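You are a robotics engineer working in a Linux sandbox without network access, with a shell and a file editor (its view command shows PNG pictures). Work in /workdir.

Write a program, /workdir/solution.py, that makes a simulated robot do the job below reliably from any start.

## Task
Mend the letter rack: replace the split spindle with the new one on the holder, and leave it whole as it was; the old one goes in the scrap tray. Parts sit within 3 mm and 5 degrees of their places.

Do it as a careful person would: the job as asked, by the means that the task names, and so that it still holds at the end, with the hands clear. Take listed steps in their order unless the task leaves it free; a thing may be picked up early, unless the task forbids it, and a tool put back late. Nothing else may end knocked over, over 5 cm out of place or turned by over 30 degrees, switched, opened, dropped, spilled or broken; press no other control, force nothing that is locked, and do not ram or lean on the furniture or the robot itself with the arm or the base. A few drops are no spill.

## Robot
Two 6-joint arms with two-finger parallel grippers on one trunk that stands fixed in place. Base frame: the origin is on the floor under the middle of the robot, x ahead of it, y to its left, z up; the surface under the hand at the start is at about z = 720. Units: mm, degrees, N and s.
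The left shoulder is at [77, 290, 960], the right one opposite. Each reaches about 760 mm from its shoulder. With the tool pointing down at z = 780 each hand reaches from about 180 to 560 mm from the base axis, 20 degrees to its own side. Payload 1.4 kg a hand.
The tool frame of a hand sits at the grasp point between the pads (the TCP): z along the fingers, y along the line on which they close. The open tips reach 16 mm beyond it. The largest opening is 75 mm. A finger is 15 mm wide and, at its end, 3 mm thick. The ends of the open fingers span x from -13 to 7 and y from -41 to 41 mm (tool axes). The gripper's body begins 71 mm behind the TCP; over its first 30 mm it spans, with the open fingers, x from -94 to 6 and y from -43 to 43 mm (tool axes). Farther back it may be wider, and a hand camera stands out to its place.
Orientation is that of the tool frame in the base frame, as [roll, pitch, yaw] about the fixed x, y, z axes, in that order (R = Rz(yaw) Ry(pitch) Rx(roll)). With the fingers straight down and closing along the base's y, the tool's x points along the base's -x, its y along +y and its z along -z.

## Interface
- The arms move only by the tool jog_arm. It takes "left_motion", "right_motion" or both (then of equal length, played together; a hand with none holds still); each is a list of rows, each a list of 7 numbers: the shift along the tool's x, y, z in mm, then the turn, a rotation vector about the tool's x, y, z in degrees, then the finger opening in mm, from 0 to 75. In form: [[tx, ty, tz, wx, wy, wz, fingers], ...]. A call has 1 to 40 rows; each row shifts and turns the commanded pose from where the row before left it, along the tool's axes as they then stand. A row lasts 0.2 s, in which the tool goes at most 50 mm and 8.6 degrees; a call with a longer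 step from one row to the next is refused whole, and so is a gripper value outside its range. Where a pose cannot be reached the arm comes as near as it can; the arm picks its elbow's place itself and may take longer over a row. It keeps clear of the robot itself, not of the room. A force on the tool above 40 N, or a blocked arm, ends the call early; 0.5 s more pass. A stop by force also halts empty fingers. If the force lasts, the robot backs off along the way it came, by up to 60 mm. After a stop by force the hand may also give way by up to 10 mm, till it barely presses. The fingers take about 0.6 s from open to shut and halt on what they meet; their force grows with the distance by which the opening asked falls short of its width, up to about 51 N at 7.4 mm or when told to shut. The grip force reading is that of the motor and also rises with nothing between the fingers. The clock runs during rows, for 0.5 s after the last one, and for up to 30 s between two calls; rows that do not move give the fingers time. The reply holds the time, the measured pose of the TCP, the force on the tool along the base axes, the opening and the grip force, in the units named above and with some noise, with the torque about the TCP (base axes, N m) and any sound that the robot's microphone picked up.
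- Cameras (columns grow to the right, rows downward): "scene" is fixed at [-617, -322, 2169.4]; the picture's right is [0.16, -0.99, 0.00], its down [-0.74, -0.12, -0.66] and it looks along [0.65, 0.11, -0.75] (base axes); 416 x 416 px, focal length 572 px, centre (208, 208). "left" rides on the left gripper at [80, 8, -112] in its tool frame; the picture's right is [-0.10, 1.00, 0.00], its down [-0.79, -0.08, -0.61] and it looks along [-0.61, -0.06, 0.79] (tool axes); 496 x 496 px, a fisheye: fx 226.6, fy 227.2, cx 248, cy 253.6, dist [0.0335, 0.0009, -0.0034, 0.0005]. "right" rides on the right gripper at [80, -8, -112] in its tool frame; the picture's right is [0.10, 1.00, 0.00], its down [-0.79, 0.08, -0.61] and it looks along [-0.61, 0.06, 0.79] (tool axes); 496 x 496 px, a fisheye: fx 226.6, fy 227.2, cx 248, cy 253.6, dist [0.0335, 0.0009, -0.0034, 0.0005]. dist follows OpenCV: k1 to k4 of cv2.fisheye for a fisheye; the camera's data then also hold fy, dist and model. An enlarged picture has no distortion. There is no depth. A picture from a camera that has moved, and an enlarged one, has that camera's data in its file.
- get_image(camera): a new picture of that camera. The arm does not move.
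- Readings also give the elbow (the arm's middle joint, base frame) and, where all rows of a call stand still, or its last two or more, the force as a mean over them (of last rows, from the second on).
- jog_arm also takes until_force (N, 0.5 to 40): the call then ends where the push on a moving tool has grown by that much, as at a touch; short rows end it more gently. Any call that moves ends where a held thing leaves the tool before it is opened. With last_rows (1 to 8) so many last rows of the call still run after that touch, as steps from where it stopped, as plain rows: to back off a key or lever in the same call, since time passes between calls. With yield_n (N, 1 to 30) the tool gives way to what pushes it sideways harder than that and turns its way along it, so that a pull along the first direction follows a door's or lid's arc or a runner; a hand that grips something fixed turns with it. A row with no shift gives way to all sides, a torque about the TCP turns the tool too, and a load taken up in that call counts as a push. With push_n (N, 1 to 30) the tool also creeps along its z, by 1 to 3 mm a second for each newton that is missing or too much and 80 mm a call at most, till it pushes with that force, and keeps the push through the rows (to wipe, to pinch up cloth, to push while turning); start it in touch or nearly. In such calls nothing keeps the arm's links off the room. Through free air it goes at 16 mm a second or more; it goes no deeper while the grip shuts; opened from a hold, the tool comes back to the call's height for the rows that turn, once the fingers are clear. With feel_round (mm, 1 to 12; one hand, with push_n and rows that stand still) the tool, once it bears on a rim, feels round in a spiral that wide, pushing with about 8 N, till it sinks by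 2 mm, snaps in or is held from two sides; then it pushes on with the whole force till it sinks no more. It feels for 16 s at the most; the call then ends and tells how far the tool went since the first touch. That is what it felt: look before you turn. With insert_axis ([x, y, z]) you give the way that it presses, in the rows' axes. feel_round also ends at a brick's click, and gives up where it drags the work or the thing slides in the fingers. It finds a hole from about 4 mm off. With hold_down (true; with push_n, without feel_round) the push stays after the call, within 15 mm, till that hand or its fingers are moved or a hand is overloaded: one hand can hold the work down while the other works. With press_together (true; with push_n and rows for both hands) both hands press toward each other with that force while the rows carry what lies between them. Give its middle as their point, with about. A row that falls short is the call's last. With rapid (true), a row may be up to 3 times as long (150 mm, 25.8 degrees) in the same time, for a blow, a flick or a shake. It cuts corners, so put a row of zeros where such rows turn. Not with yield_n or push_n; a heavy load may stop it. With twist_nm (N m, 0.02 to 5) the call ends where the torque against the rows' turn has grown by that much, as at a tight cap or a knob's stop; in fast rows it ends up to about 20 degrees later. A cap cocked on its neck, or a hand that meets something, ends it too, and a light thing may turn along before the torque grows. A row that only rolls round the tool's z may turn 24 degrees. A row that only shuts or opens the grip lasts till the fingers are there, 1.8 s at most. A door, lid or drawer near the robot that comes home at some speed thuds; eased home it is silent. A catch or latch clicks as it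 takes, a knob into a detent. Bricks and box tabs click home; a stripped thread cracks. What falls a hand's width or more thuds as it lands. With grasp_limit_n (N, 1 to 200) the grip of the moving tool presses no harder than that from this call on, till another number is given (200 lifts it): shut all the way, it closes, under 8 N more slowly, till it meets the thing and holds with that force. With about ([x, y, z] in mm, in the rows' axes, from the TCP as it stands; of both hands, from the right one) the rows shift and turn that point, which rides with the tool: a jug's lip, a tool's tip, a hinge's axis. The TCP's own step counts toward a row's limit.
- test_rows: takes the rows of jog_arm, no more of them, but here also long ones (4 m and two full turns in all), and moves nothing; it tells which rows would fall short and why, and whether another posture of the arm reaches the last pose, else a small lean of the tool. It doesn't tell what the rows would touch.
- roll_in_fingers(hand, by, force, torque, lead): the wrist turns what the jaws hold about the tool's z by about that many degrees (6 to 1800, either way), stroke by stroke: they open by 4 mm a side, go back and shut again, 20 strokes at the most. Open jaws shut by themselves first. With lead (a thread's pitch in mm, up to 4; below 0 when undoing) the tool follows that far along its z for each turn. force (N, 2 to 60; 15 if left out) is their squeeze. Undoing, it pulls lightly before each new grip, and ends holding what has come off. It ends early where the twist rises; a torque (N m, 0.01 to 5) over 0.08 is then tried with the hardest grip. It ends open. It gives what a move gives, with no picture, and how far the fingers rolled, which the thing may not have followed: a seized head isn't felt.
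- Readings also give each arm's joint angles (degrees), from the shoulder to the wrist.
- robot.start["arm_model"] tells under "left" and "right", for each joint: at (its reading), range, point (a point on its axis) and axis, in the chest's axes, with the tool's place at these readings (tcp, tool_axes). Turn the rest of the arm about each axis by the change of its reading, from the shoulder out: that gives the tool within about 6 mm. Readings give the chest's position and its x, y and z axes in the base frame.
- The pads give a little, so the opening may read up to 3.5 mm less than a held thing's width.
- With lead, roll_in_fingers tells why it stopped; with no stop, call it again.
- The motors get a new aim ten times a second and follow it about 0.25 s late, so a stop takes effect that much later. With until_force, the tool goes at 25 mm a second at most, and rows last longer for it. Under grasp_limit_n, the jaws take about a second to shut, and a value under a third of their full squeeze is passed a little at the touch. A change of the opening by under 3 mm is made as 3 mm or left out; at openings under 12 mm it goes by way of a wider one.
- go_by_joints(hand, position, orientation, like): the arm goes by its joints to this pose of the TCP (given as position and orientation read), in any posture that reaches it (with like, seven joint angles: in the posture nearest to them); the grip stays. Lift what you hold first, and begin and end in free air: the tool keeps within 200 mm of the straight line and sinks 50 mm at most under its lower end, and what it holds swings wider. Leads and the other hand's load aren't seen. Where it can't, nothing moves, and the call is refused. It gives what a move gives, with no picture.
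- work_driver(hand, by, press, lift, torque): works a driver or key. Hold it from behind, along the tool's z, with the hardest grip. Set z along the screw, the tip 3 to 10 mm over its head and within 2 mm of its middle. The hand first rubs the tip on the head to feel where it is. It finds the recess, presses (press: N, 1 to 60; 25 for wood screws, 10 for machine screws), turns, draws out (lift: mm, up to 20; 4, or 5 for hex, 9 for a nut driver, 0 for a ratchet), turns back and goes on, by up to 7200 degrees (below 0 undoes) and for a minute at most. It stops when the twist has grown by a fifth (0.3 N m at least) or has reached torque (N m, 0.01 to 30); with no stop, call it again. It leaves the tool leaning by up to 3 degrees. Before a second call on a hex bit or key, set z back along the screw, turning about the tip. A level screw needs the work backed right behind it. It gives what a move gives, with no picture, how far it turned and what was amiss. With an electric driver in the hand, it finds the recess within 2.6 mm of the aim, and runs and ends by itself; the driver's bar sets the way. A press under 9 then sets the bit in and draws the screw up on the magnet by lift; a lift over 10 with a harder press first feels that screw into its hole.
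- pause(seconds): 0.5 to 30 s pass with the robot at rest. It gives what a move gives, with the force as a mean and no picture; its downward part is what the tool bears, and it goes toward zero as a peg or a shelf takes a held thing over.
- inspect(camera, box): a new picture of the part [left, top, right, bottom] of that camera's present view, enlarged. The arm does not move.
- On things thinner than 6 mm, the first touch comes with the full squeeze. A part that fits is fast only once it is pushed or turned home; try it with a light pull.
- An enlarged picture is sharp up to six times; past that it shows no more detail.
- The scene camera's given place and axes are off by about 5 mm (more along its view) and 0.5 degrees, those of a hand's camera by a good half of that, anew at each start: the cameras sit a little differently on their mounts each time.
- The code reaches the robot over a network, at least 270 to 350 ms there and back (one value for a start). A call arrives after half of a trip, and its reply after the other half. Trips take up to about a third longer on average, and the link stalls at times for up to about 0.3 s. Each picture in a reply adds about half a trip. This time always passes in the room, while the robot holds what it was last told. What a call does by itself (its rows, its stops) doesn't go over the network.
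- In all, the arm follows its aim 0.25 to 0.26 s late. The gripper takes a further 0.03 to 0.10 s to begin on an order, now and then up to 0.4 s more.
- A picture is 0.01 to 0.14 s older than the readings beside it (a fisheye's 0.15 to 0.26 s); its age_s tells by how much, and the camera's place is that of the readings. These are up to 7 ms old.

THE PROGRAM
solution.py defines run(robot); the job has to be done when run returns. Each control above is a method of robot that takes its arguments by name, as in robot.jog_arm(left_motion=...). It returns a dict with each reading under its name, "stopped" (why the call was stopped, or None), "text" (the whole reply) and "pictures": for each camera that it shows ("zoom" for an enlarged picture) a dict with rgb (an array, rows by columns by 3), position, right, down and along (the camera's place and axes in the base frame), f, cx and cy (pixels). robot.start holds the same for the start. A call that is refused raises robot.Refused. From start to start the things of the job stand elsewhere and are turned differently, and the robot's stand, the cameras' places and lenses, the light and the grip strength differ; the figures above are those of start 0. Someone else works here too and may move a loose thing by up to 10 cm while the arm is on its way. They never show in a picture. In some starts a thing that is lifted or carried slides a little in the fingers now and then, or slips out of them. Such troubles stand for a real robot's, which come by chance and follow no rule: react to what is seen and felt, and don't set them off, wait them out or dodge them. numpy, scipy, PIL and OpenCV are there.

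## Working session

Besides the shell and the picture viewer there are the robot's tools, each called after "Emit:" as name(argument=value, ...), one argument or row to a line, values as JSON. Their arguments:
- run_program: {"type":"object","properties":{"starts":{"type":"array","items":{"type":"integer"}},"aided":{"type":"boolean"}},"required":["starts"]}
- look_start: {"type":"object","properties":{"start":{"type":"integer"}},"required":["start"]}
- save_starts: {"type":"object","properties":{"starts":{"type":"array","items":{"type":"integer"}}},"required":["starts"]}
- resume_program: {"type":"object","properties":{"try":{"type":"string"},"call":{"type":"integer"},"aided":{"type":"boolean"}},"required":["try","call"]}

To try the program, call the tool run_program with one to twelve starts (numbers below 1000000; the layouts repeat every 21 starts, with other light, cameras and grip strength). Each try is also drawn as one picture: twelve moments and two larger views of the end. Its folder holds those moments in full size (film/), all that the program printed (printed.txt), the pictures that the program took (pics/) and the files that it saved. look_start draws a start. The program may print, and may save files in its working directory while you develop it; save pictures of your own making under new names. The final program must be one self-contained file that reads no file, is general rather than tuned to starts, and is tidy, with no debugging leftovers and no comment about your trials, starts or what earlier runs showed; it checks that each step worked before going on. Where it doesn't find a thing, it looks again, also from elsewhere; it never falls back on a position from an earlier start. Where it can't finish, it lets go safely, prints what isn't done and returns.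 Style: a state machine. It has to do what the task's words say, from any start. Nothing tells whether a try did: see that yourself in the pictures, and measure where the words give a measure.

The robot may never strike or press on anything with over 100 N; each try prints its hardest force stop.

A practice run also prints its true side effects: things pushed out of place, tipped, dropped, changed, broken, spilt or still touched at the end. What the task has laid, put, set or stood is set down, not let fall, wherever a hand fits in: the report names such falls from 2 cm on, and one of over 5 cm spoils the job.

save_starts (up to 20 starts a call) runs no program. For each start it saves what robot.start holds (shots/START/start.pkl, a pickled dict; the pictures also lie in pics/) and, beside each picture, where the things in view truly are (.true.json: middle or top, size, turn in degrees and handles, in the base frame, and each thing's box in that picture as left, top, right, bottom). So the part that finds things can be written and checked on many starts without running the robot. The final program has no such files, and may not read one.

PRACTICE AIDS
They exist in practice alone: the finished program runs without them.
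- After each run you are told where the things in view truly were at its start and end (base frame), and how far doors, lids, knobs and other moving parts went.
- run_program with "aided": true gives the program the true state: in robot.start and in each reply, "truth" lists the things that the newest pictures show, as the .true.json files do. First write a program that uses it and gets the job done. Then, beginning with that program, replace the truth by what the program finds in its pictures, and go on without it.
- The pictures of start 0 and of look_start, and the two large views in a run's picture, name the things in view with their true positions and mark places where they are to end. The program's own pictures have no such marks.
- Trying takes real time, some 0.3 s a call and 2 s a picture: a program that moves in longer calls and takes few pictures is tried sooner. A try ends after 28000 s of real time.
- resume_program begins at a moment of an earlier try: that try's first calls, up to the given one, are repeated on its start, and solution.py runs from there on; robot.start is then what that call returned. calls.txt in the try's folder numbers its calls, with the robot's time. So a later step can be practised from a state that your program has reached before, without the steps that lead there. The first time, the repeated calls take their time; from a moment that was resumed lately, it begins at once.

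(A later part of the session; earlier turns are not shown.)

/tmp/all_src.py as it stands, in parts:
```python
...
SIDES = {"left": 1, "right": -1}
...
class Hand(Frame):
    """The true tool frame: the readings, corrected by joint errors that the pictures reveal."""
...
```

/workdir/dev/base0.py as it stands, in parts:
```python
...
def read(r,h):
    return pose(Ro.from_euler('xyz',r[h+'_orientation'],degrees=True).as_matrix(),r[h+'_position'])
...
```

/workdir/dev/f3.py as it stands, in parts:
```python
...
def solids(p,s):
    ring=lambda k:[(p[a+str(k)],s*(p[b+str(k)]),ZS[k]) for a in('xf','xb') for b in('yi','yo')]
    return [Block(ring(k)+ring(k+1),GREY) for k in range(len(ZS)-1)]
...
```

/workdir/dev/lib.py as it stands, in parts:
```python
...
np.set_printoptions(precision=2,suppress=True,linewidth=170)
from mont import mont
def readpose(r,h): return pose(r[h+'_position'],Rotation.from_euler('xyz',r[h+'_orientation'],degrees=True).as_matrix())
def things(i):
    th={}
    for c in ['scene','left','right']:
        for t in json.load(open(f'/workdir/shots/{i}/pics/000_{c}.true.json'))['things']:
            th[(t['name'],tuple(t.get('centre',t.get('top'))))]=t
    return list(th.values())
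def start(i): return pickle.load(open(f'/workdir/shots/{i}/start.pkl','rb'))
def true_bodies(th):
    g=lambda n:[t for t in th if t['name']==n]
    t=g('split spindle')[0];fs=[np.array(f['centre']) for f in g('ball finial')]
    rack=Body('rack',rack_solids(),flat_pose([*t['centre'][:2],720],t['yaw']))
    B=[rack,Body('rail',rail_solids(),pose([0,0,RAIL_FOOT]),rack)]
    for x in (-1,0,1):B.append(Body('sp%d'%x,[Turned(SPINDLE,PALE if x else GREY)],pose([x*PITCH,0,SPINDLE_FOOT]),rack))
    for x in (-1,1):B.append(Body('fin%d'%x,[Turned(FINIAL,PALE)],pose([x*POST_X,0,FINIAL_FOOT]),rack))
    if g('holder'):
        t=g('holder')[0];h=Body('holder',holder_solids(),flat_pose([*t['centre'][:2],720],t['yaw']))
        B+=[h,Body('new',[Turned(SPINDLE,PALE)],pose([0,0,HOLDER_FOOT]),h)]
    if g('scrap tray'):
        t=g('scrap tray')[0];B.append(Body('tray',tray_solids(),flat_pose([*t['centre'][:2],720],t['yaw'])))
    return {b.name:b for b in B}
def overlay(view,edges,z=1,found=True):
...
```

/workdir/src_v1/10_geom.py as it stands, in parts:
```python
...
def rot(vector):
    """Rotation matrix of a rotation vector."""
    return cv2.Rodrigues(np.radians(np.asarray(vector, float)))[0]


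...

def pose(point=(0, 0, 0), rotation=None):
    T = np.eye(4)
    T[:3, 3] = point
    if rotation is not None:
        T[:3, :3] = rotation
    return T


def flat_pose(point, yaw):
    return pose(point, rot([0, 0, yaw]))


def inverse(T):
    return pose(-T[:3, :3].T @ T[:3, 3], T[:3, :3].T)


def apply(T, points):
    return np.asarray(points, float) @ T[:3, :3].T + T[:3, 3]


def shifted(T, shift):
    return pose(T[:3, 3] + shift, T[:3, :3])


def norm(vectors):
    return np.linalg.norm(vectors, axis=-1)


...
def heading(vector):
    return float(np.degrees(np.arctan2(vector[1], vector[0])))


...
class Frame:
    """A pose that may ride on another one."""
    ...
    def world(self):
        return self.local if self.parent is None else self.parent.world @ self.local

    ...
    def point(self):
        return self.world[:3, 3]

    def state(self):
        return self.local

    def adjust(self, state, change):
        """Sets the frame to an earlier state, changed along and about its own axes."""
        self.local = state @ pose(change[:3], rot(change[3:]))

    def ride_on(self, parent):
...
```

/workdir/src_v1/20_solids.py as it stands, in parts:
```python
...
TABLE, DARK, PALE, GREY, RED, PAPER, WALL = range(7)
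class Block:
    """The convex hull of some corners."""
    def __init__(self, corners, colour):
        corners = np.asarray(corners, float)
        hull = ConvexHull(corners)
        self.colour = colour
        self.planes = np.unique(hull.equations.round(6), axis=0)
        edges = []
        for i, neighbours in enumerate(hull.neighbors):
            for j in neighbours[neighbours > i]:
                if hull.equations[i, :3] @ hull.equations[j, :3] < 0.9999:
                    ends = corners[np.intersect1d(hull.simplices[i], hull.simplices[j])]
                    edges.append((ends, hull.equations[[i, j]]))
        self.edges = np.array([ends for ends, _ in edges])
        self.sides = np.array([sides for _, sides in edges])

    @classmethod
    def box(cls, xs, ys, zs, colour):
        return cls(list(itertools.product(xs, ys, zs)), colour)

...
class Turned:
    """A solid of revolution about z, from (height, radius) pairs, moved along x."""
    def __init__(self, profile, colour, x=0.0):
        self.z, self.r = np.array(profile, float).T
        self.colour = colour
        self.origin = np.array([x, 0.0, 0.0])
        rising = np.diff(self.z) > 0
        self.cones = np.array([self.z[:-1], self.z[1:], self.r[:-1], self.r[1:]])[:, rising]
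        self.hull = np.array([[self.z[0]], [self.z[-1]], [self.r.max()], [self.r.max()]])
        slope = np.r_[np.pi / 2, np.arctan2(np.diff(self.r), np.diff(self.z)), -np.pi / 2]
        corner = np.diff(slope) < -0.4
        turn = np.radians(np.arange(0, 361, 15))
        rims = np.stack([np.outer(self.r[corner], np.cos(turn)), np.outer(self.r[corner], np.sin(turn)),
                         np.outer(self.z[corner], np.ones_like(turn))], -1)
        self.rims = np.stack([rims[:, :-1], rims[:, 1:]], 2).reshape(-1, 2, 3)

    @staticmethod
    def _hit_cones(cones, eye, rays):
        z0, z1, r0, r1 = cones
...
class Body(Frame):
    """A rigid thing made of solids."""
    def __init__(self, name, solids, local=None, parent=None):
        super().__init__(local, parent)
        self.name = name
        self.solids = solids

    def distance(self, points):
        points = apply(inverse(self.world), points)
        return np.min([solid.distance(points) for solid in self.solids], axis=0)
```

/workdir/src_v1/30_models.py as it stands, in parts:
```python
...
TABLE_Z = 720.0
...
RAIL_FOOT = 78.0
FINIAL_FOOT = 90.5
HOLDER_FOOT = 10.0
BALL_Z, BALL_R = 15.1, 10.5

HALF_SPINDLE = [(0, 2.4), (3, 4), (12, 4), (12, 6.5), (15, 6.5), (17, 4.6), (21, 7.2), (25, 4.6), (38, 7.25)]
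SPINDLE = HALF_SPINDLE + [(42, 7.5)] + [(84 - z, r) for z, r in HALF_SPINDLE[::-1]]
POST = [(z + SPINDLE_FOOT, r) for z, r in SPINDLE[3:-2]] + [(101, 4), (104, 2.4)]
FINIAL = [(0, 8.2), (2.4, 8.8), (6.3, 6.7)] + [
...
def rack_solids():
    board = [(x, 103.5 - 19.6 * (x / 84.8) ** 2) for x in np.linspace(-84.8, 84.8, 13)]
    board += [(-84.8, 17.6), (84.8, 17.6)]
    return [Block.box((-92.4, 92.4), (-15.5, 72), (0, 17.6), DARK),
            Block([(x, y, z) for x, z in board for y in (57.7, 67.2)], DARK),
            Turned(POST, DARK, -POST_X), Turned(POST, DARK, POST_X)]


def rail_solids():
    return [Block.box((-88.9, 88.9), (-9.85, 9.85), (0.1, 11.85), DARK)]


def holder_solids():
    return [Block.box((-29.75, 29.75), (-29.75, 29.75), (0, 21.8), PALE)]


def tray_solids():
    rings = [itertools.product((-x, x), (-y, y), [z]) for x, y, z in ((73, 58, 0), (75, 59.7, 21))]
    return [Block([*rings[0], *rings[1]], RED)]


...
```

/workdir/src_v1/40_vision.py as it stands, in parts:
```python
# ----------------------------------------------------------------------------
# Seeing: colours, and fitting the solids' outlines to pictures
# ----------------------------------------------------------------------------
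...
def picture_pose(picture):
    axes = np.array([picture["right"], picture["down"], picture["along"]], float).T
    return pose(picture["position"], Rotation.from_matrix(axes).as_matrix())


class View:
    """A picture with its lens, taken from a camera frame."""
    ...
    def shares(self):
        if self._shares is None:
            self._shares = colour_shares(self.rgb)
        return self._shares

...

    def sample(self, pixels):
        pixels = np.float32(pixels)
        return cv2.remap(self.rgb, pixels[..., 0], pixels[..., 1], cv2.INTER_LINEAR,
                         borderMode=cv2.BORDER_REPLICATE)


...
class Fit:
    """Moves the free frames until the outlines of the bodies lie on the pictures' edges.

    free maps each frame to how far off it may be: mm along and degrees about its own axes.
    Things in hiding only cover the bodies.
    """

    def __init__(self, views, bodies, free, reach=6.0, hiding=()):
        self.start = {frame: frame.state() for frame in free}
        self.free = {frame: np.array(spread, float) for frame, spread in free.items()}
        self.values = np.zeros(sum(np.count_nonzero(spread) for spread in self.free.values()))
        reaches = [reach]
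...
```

View /workdir/view/a.png

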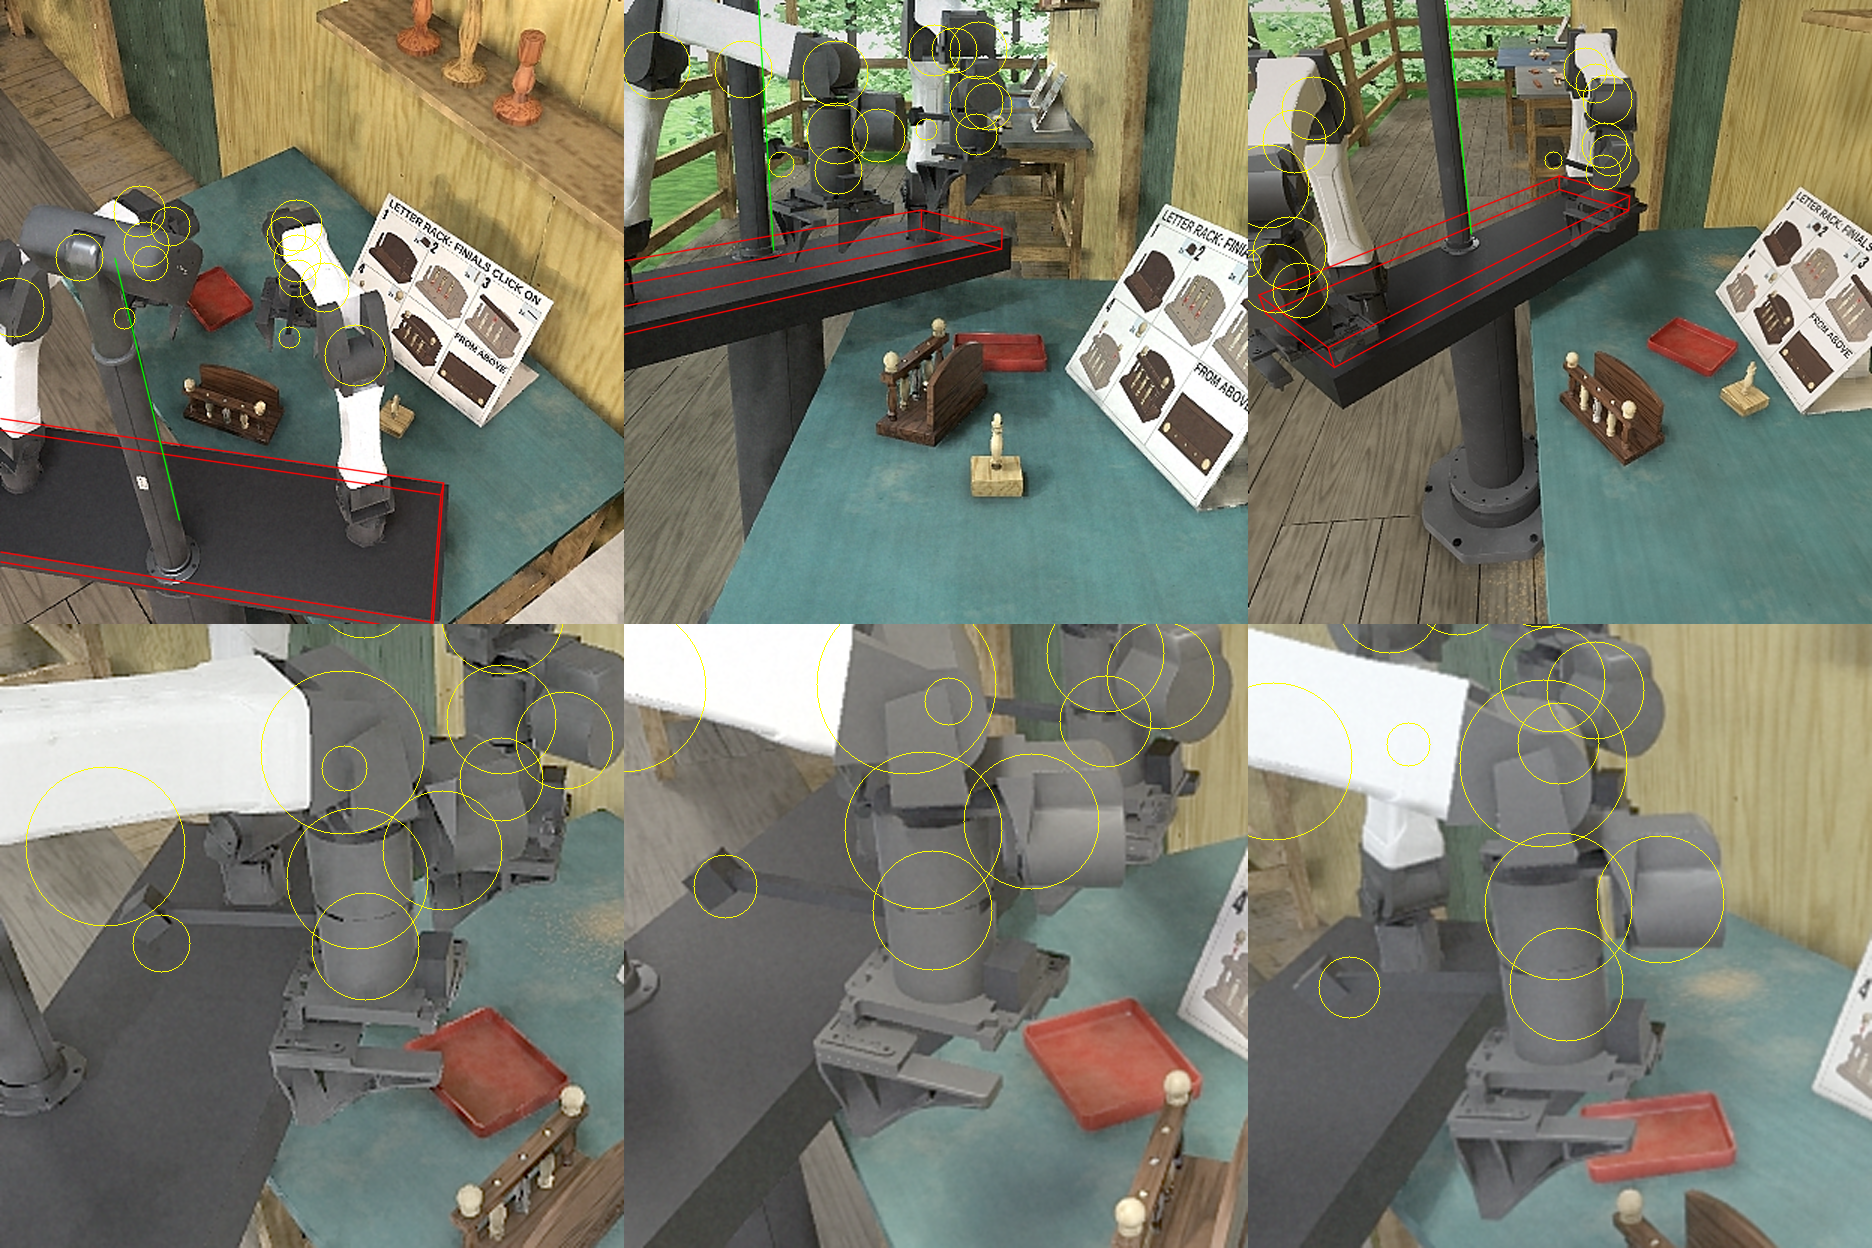

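```bash
cd /workdir && python3 - <<'EOF'
import re
p='src/10_geom.py';s=open(p).read()
s=s.replace('''def pose(point=(0, 0, 0), rotation=None):
    T = np.eye(4)
    T[:3, 3] = point
    if rotation is not None:
        T[:3, :3] = rotation
    return T


def flat_pose(point, yaw):
    return pose(point, rot([0, 0, yaw]))
''','''def pose(point=(0, 0, 0), rotation=None):
    T = np.eye(4)
    T[:3, 3] = point
    if rotation is not None:
        T[:3, :3] = rotation
    return T


def turned(vector):
    return pose(rotation=rot(vector))


def flat_poses(spots, yaws, z):
    """Level poses at height z, for every spot (x, y) with every yaw."""
    poses = np.tile([pose([0, 0, z], rot([0, 0, yaw])) for yaw in yaws], (len(spots), 1, 1, 1))
    poses[..., :2, 3] = np.asarray(spots)[:, None]
    return poses.reshape(-1, 4, 4)


def grid(xs, ys):
    return np.stack(np.meshgrid(xs, ys, indexing="ij"), -1).reshape(-1, 2).astype(float)
''')
s=s.replace('''    return np.asarray(points, float) @ T[:3, :3].T + T[:3, 3]
''','''    """Points moved by one pose, or by each of a stack of poses."""
    points = np.asarray(points, float)
    shift = T[..., None, :3, 3] if points.ndim > 1 else T[..., :3, 3]
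    return points @ np.swapaxes(T[..., :3, :3], -1, -2) + shift
''')
s=s.replace('''    return pose(T[:3, 3] + shift, T[:3, :3])
''','''    return pose(shift) @ T
''')
s=s.replace('''    return np.linalg.norm(vectors, axis=-1)
''','''    return np.sqrt(np.einsum("...i,...i", vectors, vectors))
''')
s=s.replace('''        """Sets the frame to an earlier state, changed along and about its own axes."""
        self.local = state @ pose(change[:3], rot(change[3:]))
''','''        """Sets the frame to an earlier state, changed along and about its parent's axes."""
        self.local = pose(state[:3, 3] + change[:3], rot(change[3:]) @ state[:3, :3])
''')
open(p,'w').write(s)

p='src/20_solids.py';s=open(p).read()
s=s.replace('''        self.sides = np.array([sides for _, sides in edges])
''','''        self.sides = np.array([sides for _, sides in edges])
        self.cloud = np.unique(np.concatenate(
            [np.linspace(a, b, 2 + int(norm(b - a) / 60)) for a, b in self.edges]).round(3), axis=0)
''')
s=s.replace('''        self.rims = np.stack([rims[:, :-1], rims[:, 1:]], 2).reshape(-1, 2, 3)
''','''        self.rims = np.stack([rims[:, :-1], rims[:, 1:]], 2).reshape(-1, 2, 3)
        cloud = np.array([(x + r * np.cos(a), r * np.sin(a), z) for z, r in profile for a in turn[:-1:3]])
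        self.cloud = cloud[ConvexHull(cloud).vertices]
''')
s=s.replace('''        self.solids = solids

''','''        self.solids = solids
        self.colour = solids[0].colour
        self.cloud = np.concatenate([solid.cloud for solid in solids])
        self.box = np.array([self.cloud.min(0), self.cloud.max(0)])
        self.centre = self.box.mean(0)

    @property
    def middle(self):
        return apply(self.world, self.centre)

''')
open(p,'w').write(s)

p='src/30_models.py';s=open(p).read()
s=s.replace("[(101, 4), (104, 2.4)]","[(100, 4), (102, 2.8)]")
s=s.replace('''    rings = [itertools.product((-x, x), (-y, y), [z]) for x, y, z in ((73, 58, 0), (75, 59.7, 21))]
    return [Block([*rings[0], *rings[1]], RED)]
''','''    x, y = 74.5, 59.3
    walls = [((-x, x), (side * y, side * (y - 3))) for side in (1, -1)]
    walls += [((side * x, side * (x - 3)), (-y, y)) for side in (1, -1)]
    return [Block.box((1 - x, x - 1), (1 - y, y - 1), (0, TRAY_FLOOR), RED)] + [
        Block.box(xs, ys, (TRAY_FLOOR, 21.3), RED) for xs, ys in walls]


def leaflet_solids():
    """A board that leans back over its foot."""
    return [Block([(x, y, z) for x in (-210, 210) for y, z in section], PAPER)
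            for section in ([(-96, 0), (-92, 0), (55, 265), (58, 263)], [(-92, 0), (96, 0), (96, 3), (-90, 3)])]
''')
s=s.replace("HOLDER_FOOT = 10.0\n","HOLDER_FOOT = 10.0\nTRAY_FLOOR = 4.0\n")
open(p,'w').write(s)
EOF
cat > src/45_search.py <<'EOF'
class Search:
    """Finds poses in which a group of bodies covers a patch of its colour on the table."""

    CANVAS = 72

    def __init__(self, view, bodies, hiding):
        self.view = view
        root, colour = inverse(bodies[0].world), bodies[0].colour
        self.clouds = [apply(root @ body.world, solid.cloud)
                       for body in bodies for solid in body.solids if solid.colour == colour]
        self.odds = (view.shares[..., colour] - view.shares[..., TABLE]) * view.open_pixels(hiding)

    def _mean_odds(self, poses, points):
        pixels = np.clip(self.view.pixels(apply(poses, points)).round(), 0, self.view.size - 1).astype(int)
        return self.odds[pixels[..., 1], pixels[..., 0]].mean(-1)

    def contrast(self, poses):
        """How much more the silhouette has of the colour than the band round it, up to 2."""
        pixels = self.view.pixels(apply(poses, np.concatenate(self.clouds))).clip(-3000, 3000)
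        cuts = np.cumsum([len(cloud) for cloud in self.clouds])[:-1]
        shape, scores = (self.CANVAS, self.CANVAS), []
        for spots in pixels:
            low, high = spots.min(0), spots.max(0)
            scale = 0.8 * self.CANVAS / max((high - low).max(), 1.0)
            shift = self.CANVAS / 2 - scale * (low + high) / 2
            odds = cv2.warpAffine(self.odds, np.c_[scale * np.eye(2), shift], shape)
            inside = np.zeros(shape, np.uint8)
            for corners in np.split(np.int32(16 * (spots * scale + shift)), cuts):
                cv2.fillConvexPoly(inside, cv2.convexHull(corners), 1, shift=4)
            band = cv2.dilate(inside, np.ones((11, 11))) - inside
            scores.append(cv2.mean(odds, inside)[0] - cv2.mean(odds, band)[0])
        return np.array(scores)

    def _climb(self, T, step, turn):
        for _ in range(14):
            moves = [(x * step, y * step, 0) for x, y in grid((-1, 0, 1), (-1, 0, 1))]
            poses = [shifted(T, move) for move in moves]
            poses += [pose(T[:3, 3], rot([0, 0, yaw]) @ T[:3, :3]) for yaw in (-turn, turn) if turn]
            scores = self.contrast(np.array(poses))
            if scores.max() <= scores[4]:
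                step, turn = step / 2, turn / 2
            T = poses[scores.argmax()]
        return scores.max(), T

    def find(self, rest, yaws, area, count=3):
        """The best few (contrast, pose) with the bodies turned and lifted by rest, within an area."""
        cloud = apply(rest, np.concatenate(self.clouds))
        low, high = cloud.min(0), cloud.max(0)
        step = np.sqrt(np.prod((high - low)[:2])) / 5
        poses = flat_poses(grid(*(np.arange(a, b, step) for a, b in area)), yaws, TABLE_Z) @ rest
        cores = [(3 * part[::max(len(part) // 8, 1)] + part.mean(0)) / 4 for part in self.clouds]
        poses = poses[self._mean_odds(poses, np.array([part.mean(0) for part in self.clouds])) > 0.05]
        if not len(poses):
            return []
        around = [(x, y, 0) for x, y in grid(*np.linspace(low - step, high + step, 3).T[:2])]
        around = apply(inverse(rest), np.delete(around, 4, 0))
        merit = self._mean_odds(poses, np.concatenate(cores)) - self._mean_odds(poses, around)
        poses = poses[np.argsort(-merit)[:400]]
        picked = []
        for T in poses[np.argsort(-self.contrast(poses))]:
            if all(norm(apply(T, self.clouds[0]) - apply(other, self.clouds[0])).mean() > 3 * step
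                   for other in picked):
                picked.append(T)
            if len(picked) == count:
                break
        found = [self._climb(T, step / 2, 8.0 * (len(yaws) > 1)) for T in picked]
        return sorted(found, key=lambda item: -item[0])


EOF
python3 - <<'EOF'
p='/workdir/src/40_vision.py';s=open(p).read()
s=s.replace('''    def sample(self, pixels):''','''    def open_pixels(self, hiding):
        """A mask of the pixels that the lens shows and the hiding bodies leave open."""
        mask = np.uint8(self.inside(grid(range(self.size), range(self.size))).reshape(self.size, -1))
        for body in hiding:
            for solid in body.solids:
                points = apply(body.world, solid.cloud)
                if apply(inverse(self.camera.world), points)[:, 2].min() > 0:
                    cv2.fillConvexPoly(mask, cv2.convexHull(np.int32(self.pixels(points))), 0)
        return mask

    def sample(self, pixels):''')
s=s.replace("free maps each frame to how far off it may be: mm along and degrees about its own axes.","free maps each frame to how far off it may be: mm along and degrees about its parent's axes.")
open(p,'w').write(s)
p='/workdir/dev/lib.py';s=open(p).read()
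s=s.replace("from mont import mont\n","from mont import mont\ndef flat_pose(p,yaw):return pose(p,rot([0,0,yaw]))\n")
s=s.replace("    return {b.name:b for b in B}","    if g('letter rack leaflet'):\n        t=g('letter rack leaflet')[0];B.append(Body('leaflet',leaflet_solids(),flat_pose([*t['centre'][:2],720],t['yaw'])))\n    return {b.name:b for b in B}")
open(p,'w').write(s)
EOF
cat > dev/t_search.py <<'EOF'
from lib import *
import time
A=((200,950),(-600,600))
def alltruth(i):
    th=[]
    for j in (i%21,i%21+21):
        if j<40:th+=things(j)
    return true_bodies(th)
for i in range(int(sys.argv[1]),int(sys.argv[2])):
    s=start(i);TB=alltruth(i);H={n:Hand(s,n) for n in SIDES}
    for cam in sys.argv[3].split(','):
        v=View(s['pictures'][cam],H[cam].camera if cam in H else Frame(picture_pose(s['pictures'][cam])))
        hid=H['left'].bodies+H['right'].bodies;out=f'{i} {cam[0]}'
        rack=Body('rack',rack_solids());holder=Body('holder',holder_solids())
        G={'rack':([rack,Body('rail',rail_solids(),pose([0,0,RAIL_FOOT]),rack)],360),'holder':([holder,Body('new',[Turned(SPINDLE,PALE)],pose([0,0,HOLDER_FOOT]),holder)],90),'tray':([Body('tray',tray_solids())],180),'leaflet':([Body('leaflet',leaflet_solids())],360)}
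        t0=time.time()
        for n,(bs,per) in G.items():
            F=Search(v,bs,hid).find(np.eye(4),np.arange(0,per,15),A)
            out+=' | '+n[0]
            if not F:continue
            sc,T=F[0];out+=' %.2f/%.2f'%(sc,F[1][0] if len(F)>1 else 0)
            if n in TB:out+=' d%3.0f a%4.0f'%(norm(T[:2,3]-TB[n].point[:2]),(heading(T[:3,0])-heading(TB[n].world[:3,0])+per/2)%per-per/2)
            else:out+=' (%.0f,%.0f,%.0f)'%(*T[:2,3],heading(T[:3,0]))
        print(out,'%.1fs'%(time.time()-t0))
EOF
cd dev && python3 t_search.py 0 21 scene
```

```text
0 s | r 1.67/1.66 d  4 a  -0 | h 1.31/1.30 d  4 a   1 | t 1.34/1.12 d  5 a  -1 | l 0.96/0.66 d  2 a  -2 0.5s
1 s | r 1.54/1.52 d 14 a   0 | h 1.28/1.28 d 15 a   2 | t 1.62/1.61 d 16 a   0 | l 0.87/0.79 (783,-2,-87) 0.4s
2 s | r 1.45/1.43 d  7 a  -1 | h 1.65/1.65 d  7 a  -0 | t 1.72/1.72 d  7 a  -0 | l 0.94/0.66 (693,300,-46) 0.4s
3 s | r 1.35/1.28 d  3 a   0 | h 1.74/1.74 d  5 a   0 | t 1.69/1.69 d  5 a   0 | l 1.04/0.81 (734,293,-35) 0.4s
4 s | r 1.54/1.39 d  6 a  -1 | h 1.61/1.61 d  8 a  -0 | t 1.22/1.22 d  8 a  -2 | l 1.07/0.84 (718,254,-41) 0.4s
5 s | r 1.60/1.30 d 11 a  -1 | h 1.54/1.53 d 12 a   2 | t 1.71/1.71 d 12 a   1 | l 0.90/0.72 d 10 a   0 0.4s
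6 s | r 1.47/1.43 d  7 a   1 | h 1.15/1.14 d  9 a  -2 | t 1.75/1.15 d  9 a   0 | l 0.99/0.73 (853,-79,-92) 0.4s
7 s | r 1.52/1.51 d  3 a  -0 | h 1.76/1.76 d  2 a   0 | t 1.61/1.19 d  3 a   1 | l 0.90/0.77 (797,-19,-89) 0.4s
8 s | r 1.53/1.45 d 21 a   0 | h 1.69/1.69 d 14 a  -1 | t 1.26/1.26 d 28 a  -0 | l 0.98/0.69 d 30 a   0 0.4s
9 s | r 1.17/1.07 d 32 a   1 | h 1.68/1.68 d 21 a   2 | t 1.39/1.39 d 55 a -88 | l 0.89/0.70 d 58 a  -3 0.4s
10 s | r 1.33/1.32 d  9 a  -1 | h 1.72/1.72 d  8 a   0 | t 1.68/1.68 d 11 a   2 | l 1.24/0.76 d  9 a  -1 0.4s
11 s | r 1.58/1.38 d  7 a  -1 | h 1.69/1.68 d 10 a  -0 | t 1.76/1.76 d 11 a  -0 | l 0.85/0.69 (637,332,-45) 0.4s
12 s | r 1.54/1.48 d  1 a   2 | h 1.74/1.69 d  1 a   0 | t 0.47/0.43 d161 a -78 | l 0.95/0.61 d  3 a  -2 0.4s
13 s | r 1.41/1.34 d  4 a   0 | h 1.76/1.76 d  5 a  -2 | t 1.56/1.56 d  7 a   0 | l 0.92/0.64 d  4 a  -4 0.4s
14 s | r 1.50/1.42 d  9 a  -1 | h 1.51/1.51 d 10 a  -2 | t 1.79/1.79 d  9 a   0 | l 0.98/0.74 d 15 a   1 0.4s
15 s | r 1.58/1.43 d 16 a  -1 | h 1.50/1.50 d 18 a  -0 | t 1.55/1.55 d 18 a  -1 | l 0.50/0.45 d 25 a   0 0.4s
16 s | r 1.27/1.25 d 61 a-178 | h 1.63/1.63 d 10 a   1 | t 1.70/1.70 d  7 a   0 | l 0.91/0.74 (791,32,-87) 0.4s
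17 s | r 1.62/1.61 d  4 a   1 | h 1.34/1.34 d  7 a   2 | t 1.74/1.22 d  4 a  -2 | l 0.90/0.58 (829,-200,-125) 0.4s
18 s | r 1.61/1.58 d  5 a   0 | h 1.67/1.67 d  7 a  -2 | t 1.75/1.23 (696,-19,51) | l 0.91/0.68 (917,-75,-88) 0.4s
19 s | r 1.42/1.34 d  6 a  -1 | h 1.55/1.54 d  7 a   0 | t 1.28/1.27 d  5 a  -0 | l 0.81/0.64 d  8 a   0 0.4s
20 s | r 1.39/1.39 d 59 a 179 | h 1.73/1.73 d  6 a  -0 | t 1.11/0.80 d 15 a   2 | l 1.04/0.73 (840,256,-92) 0.4s
```

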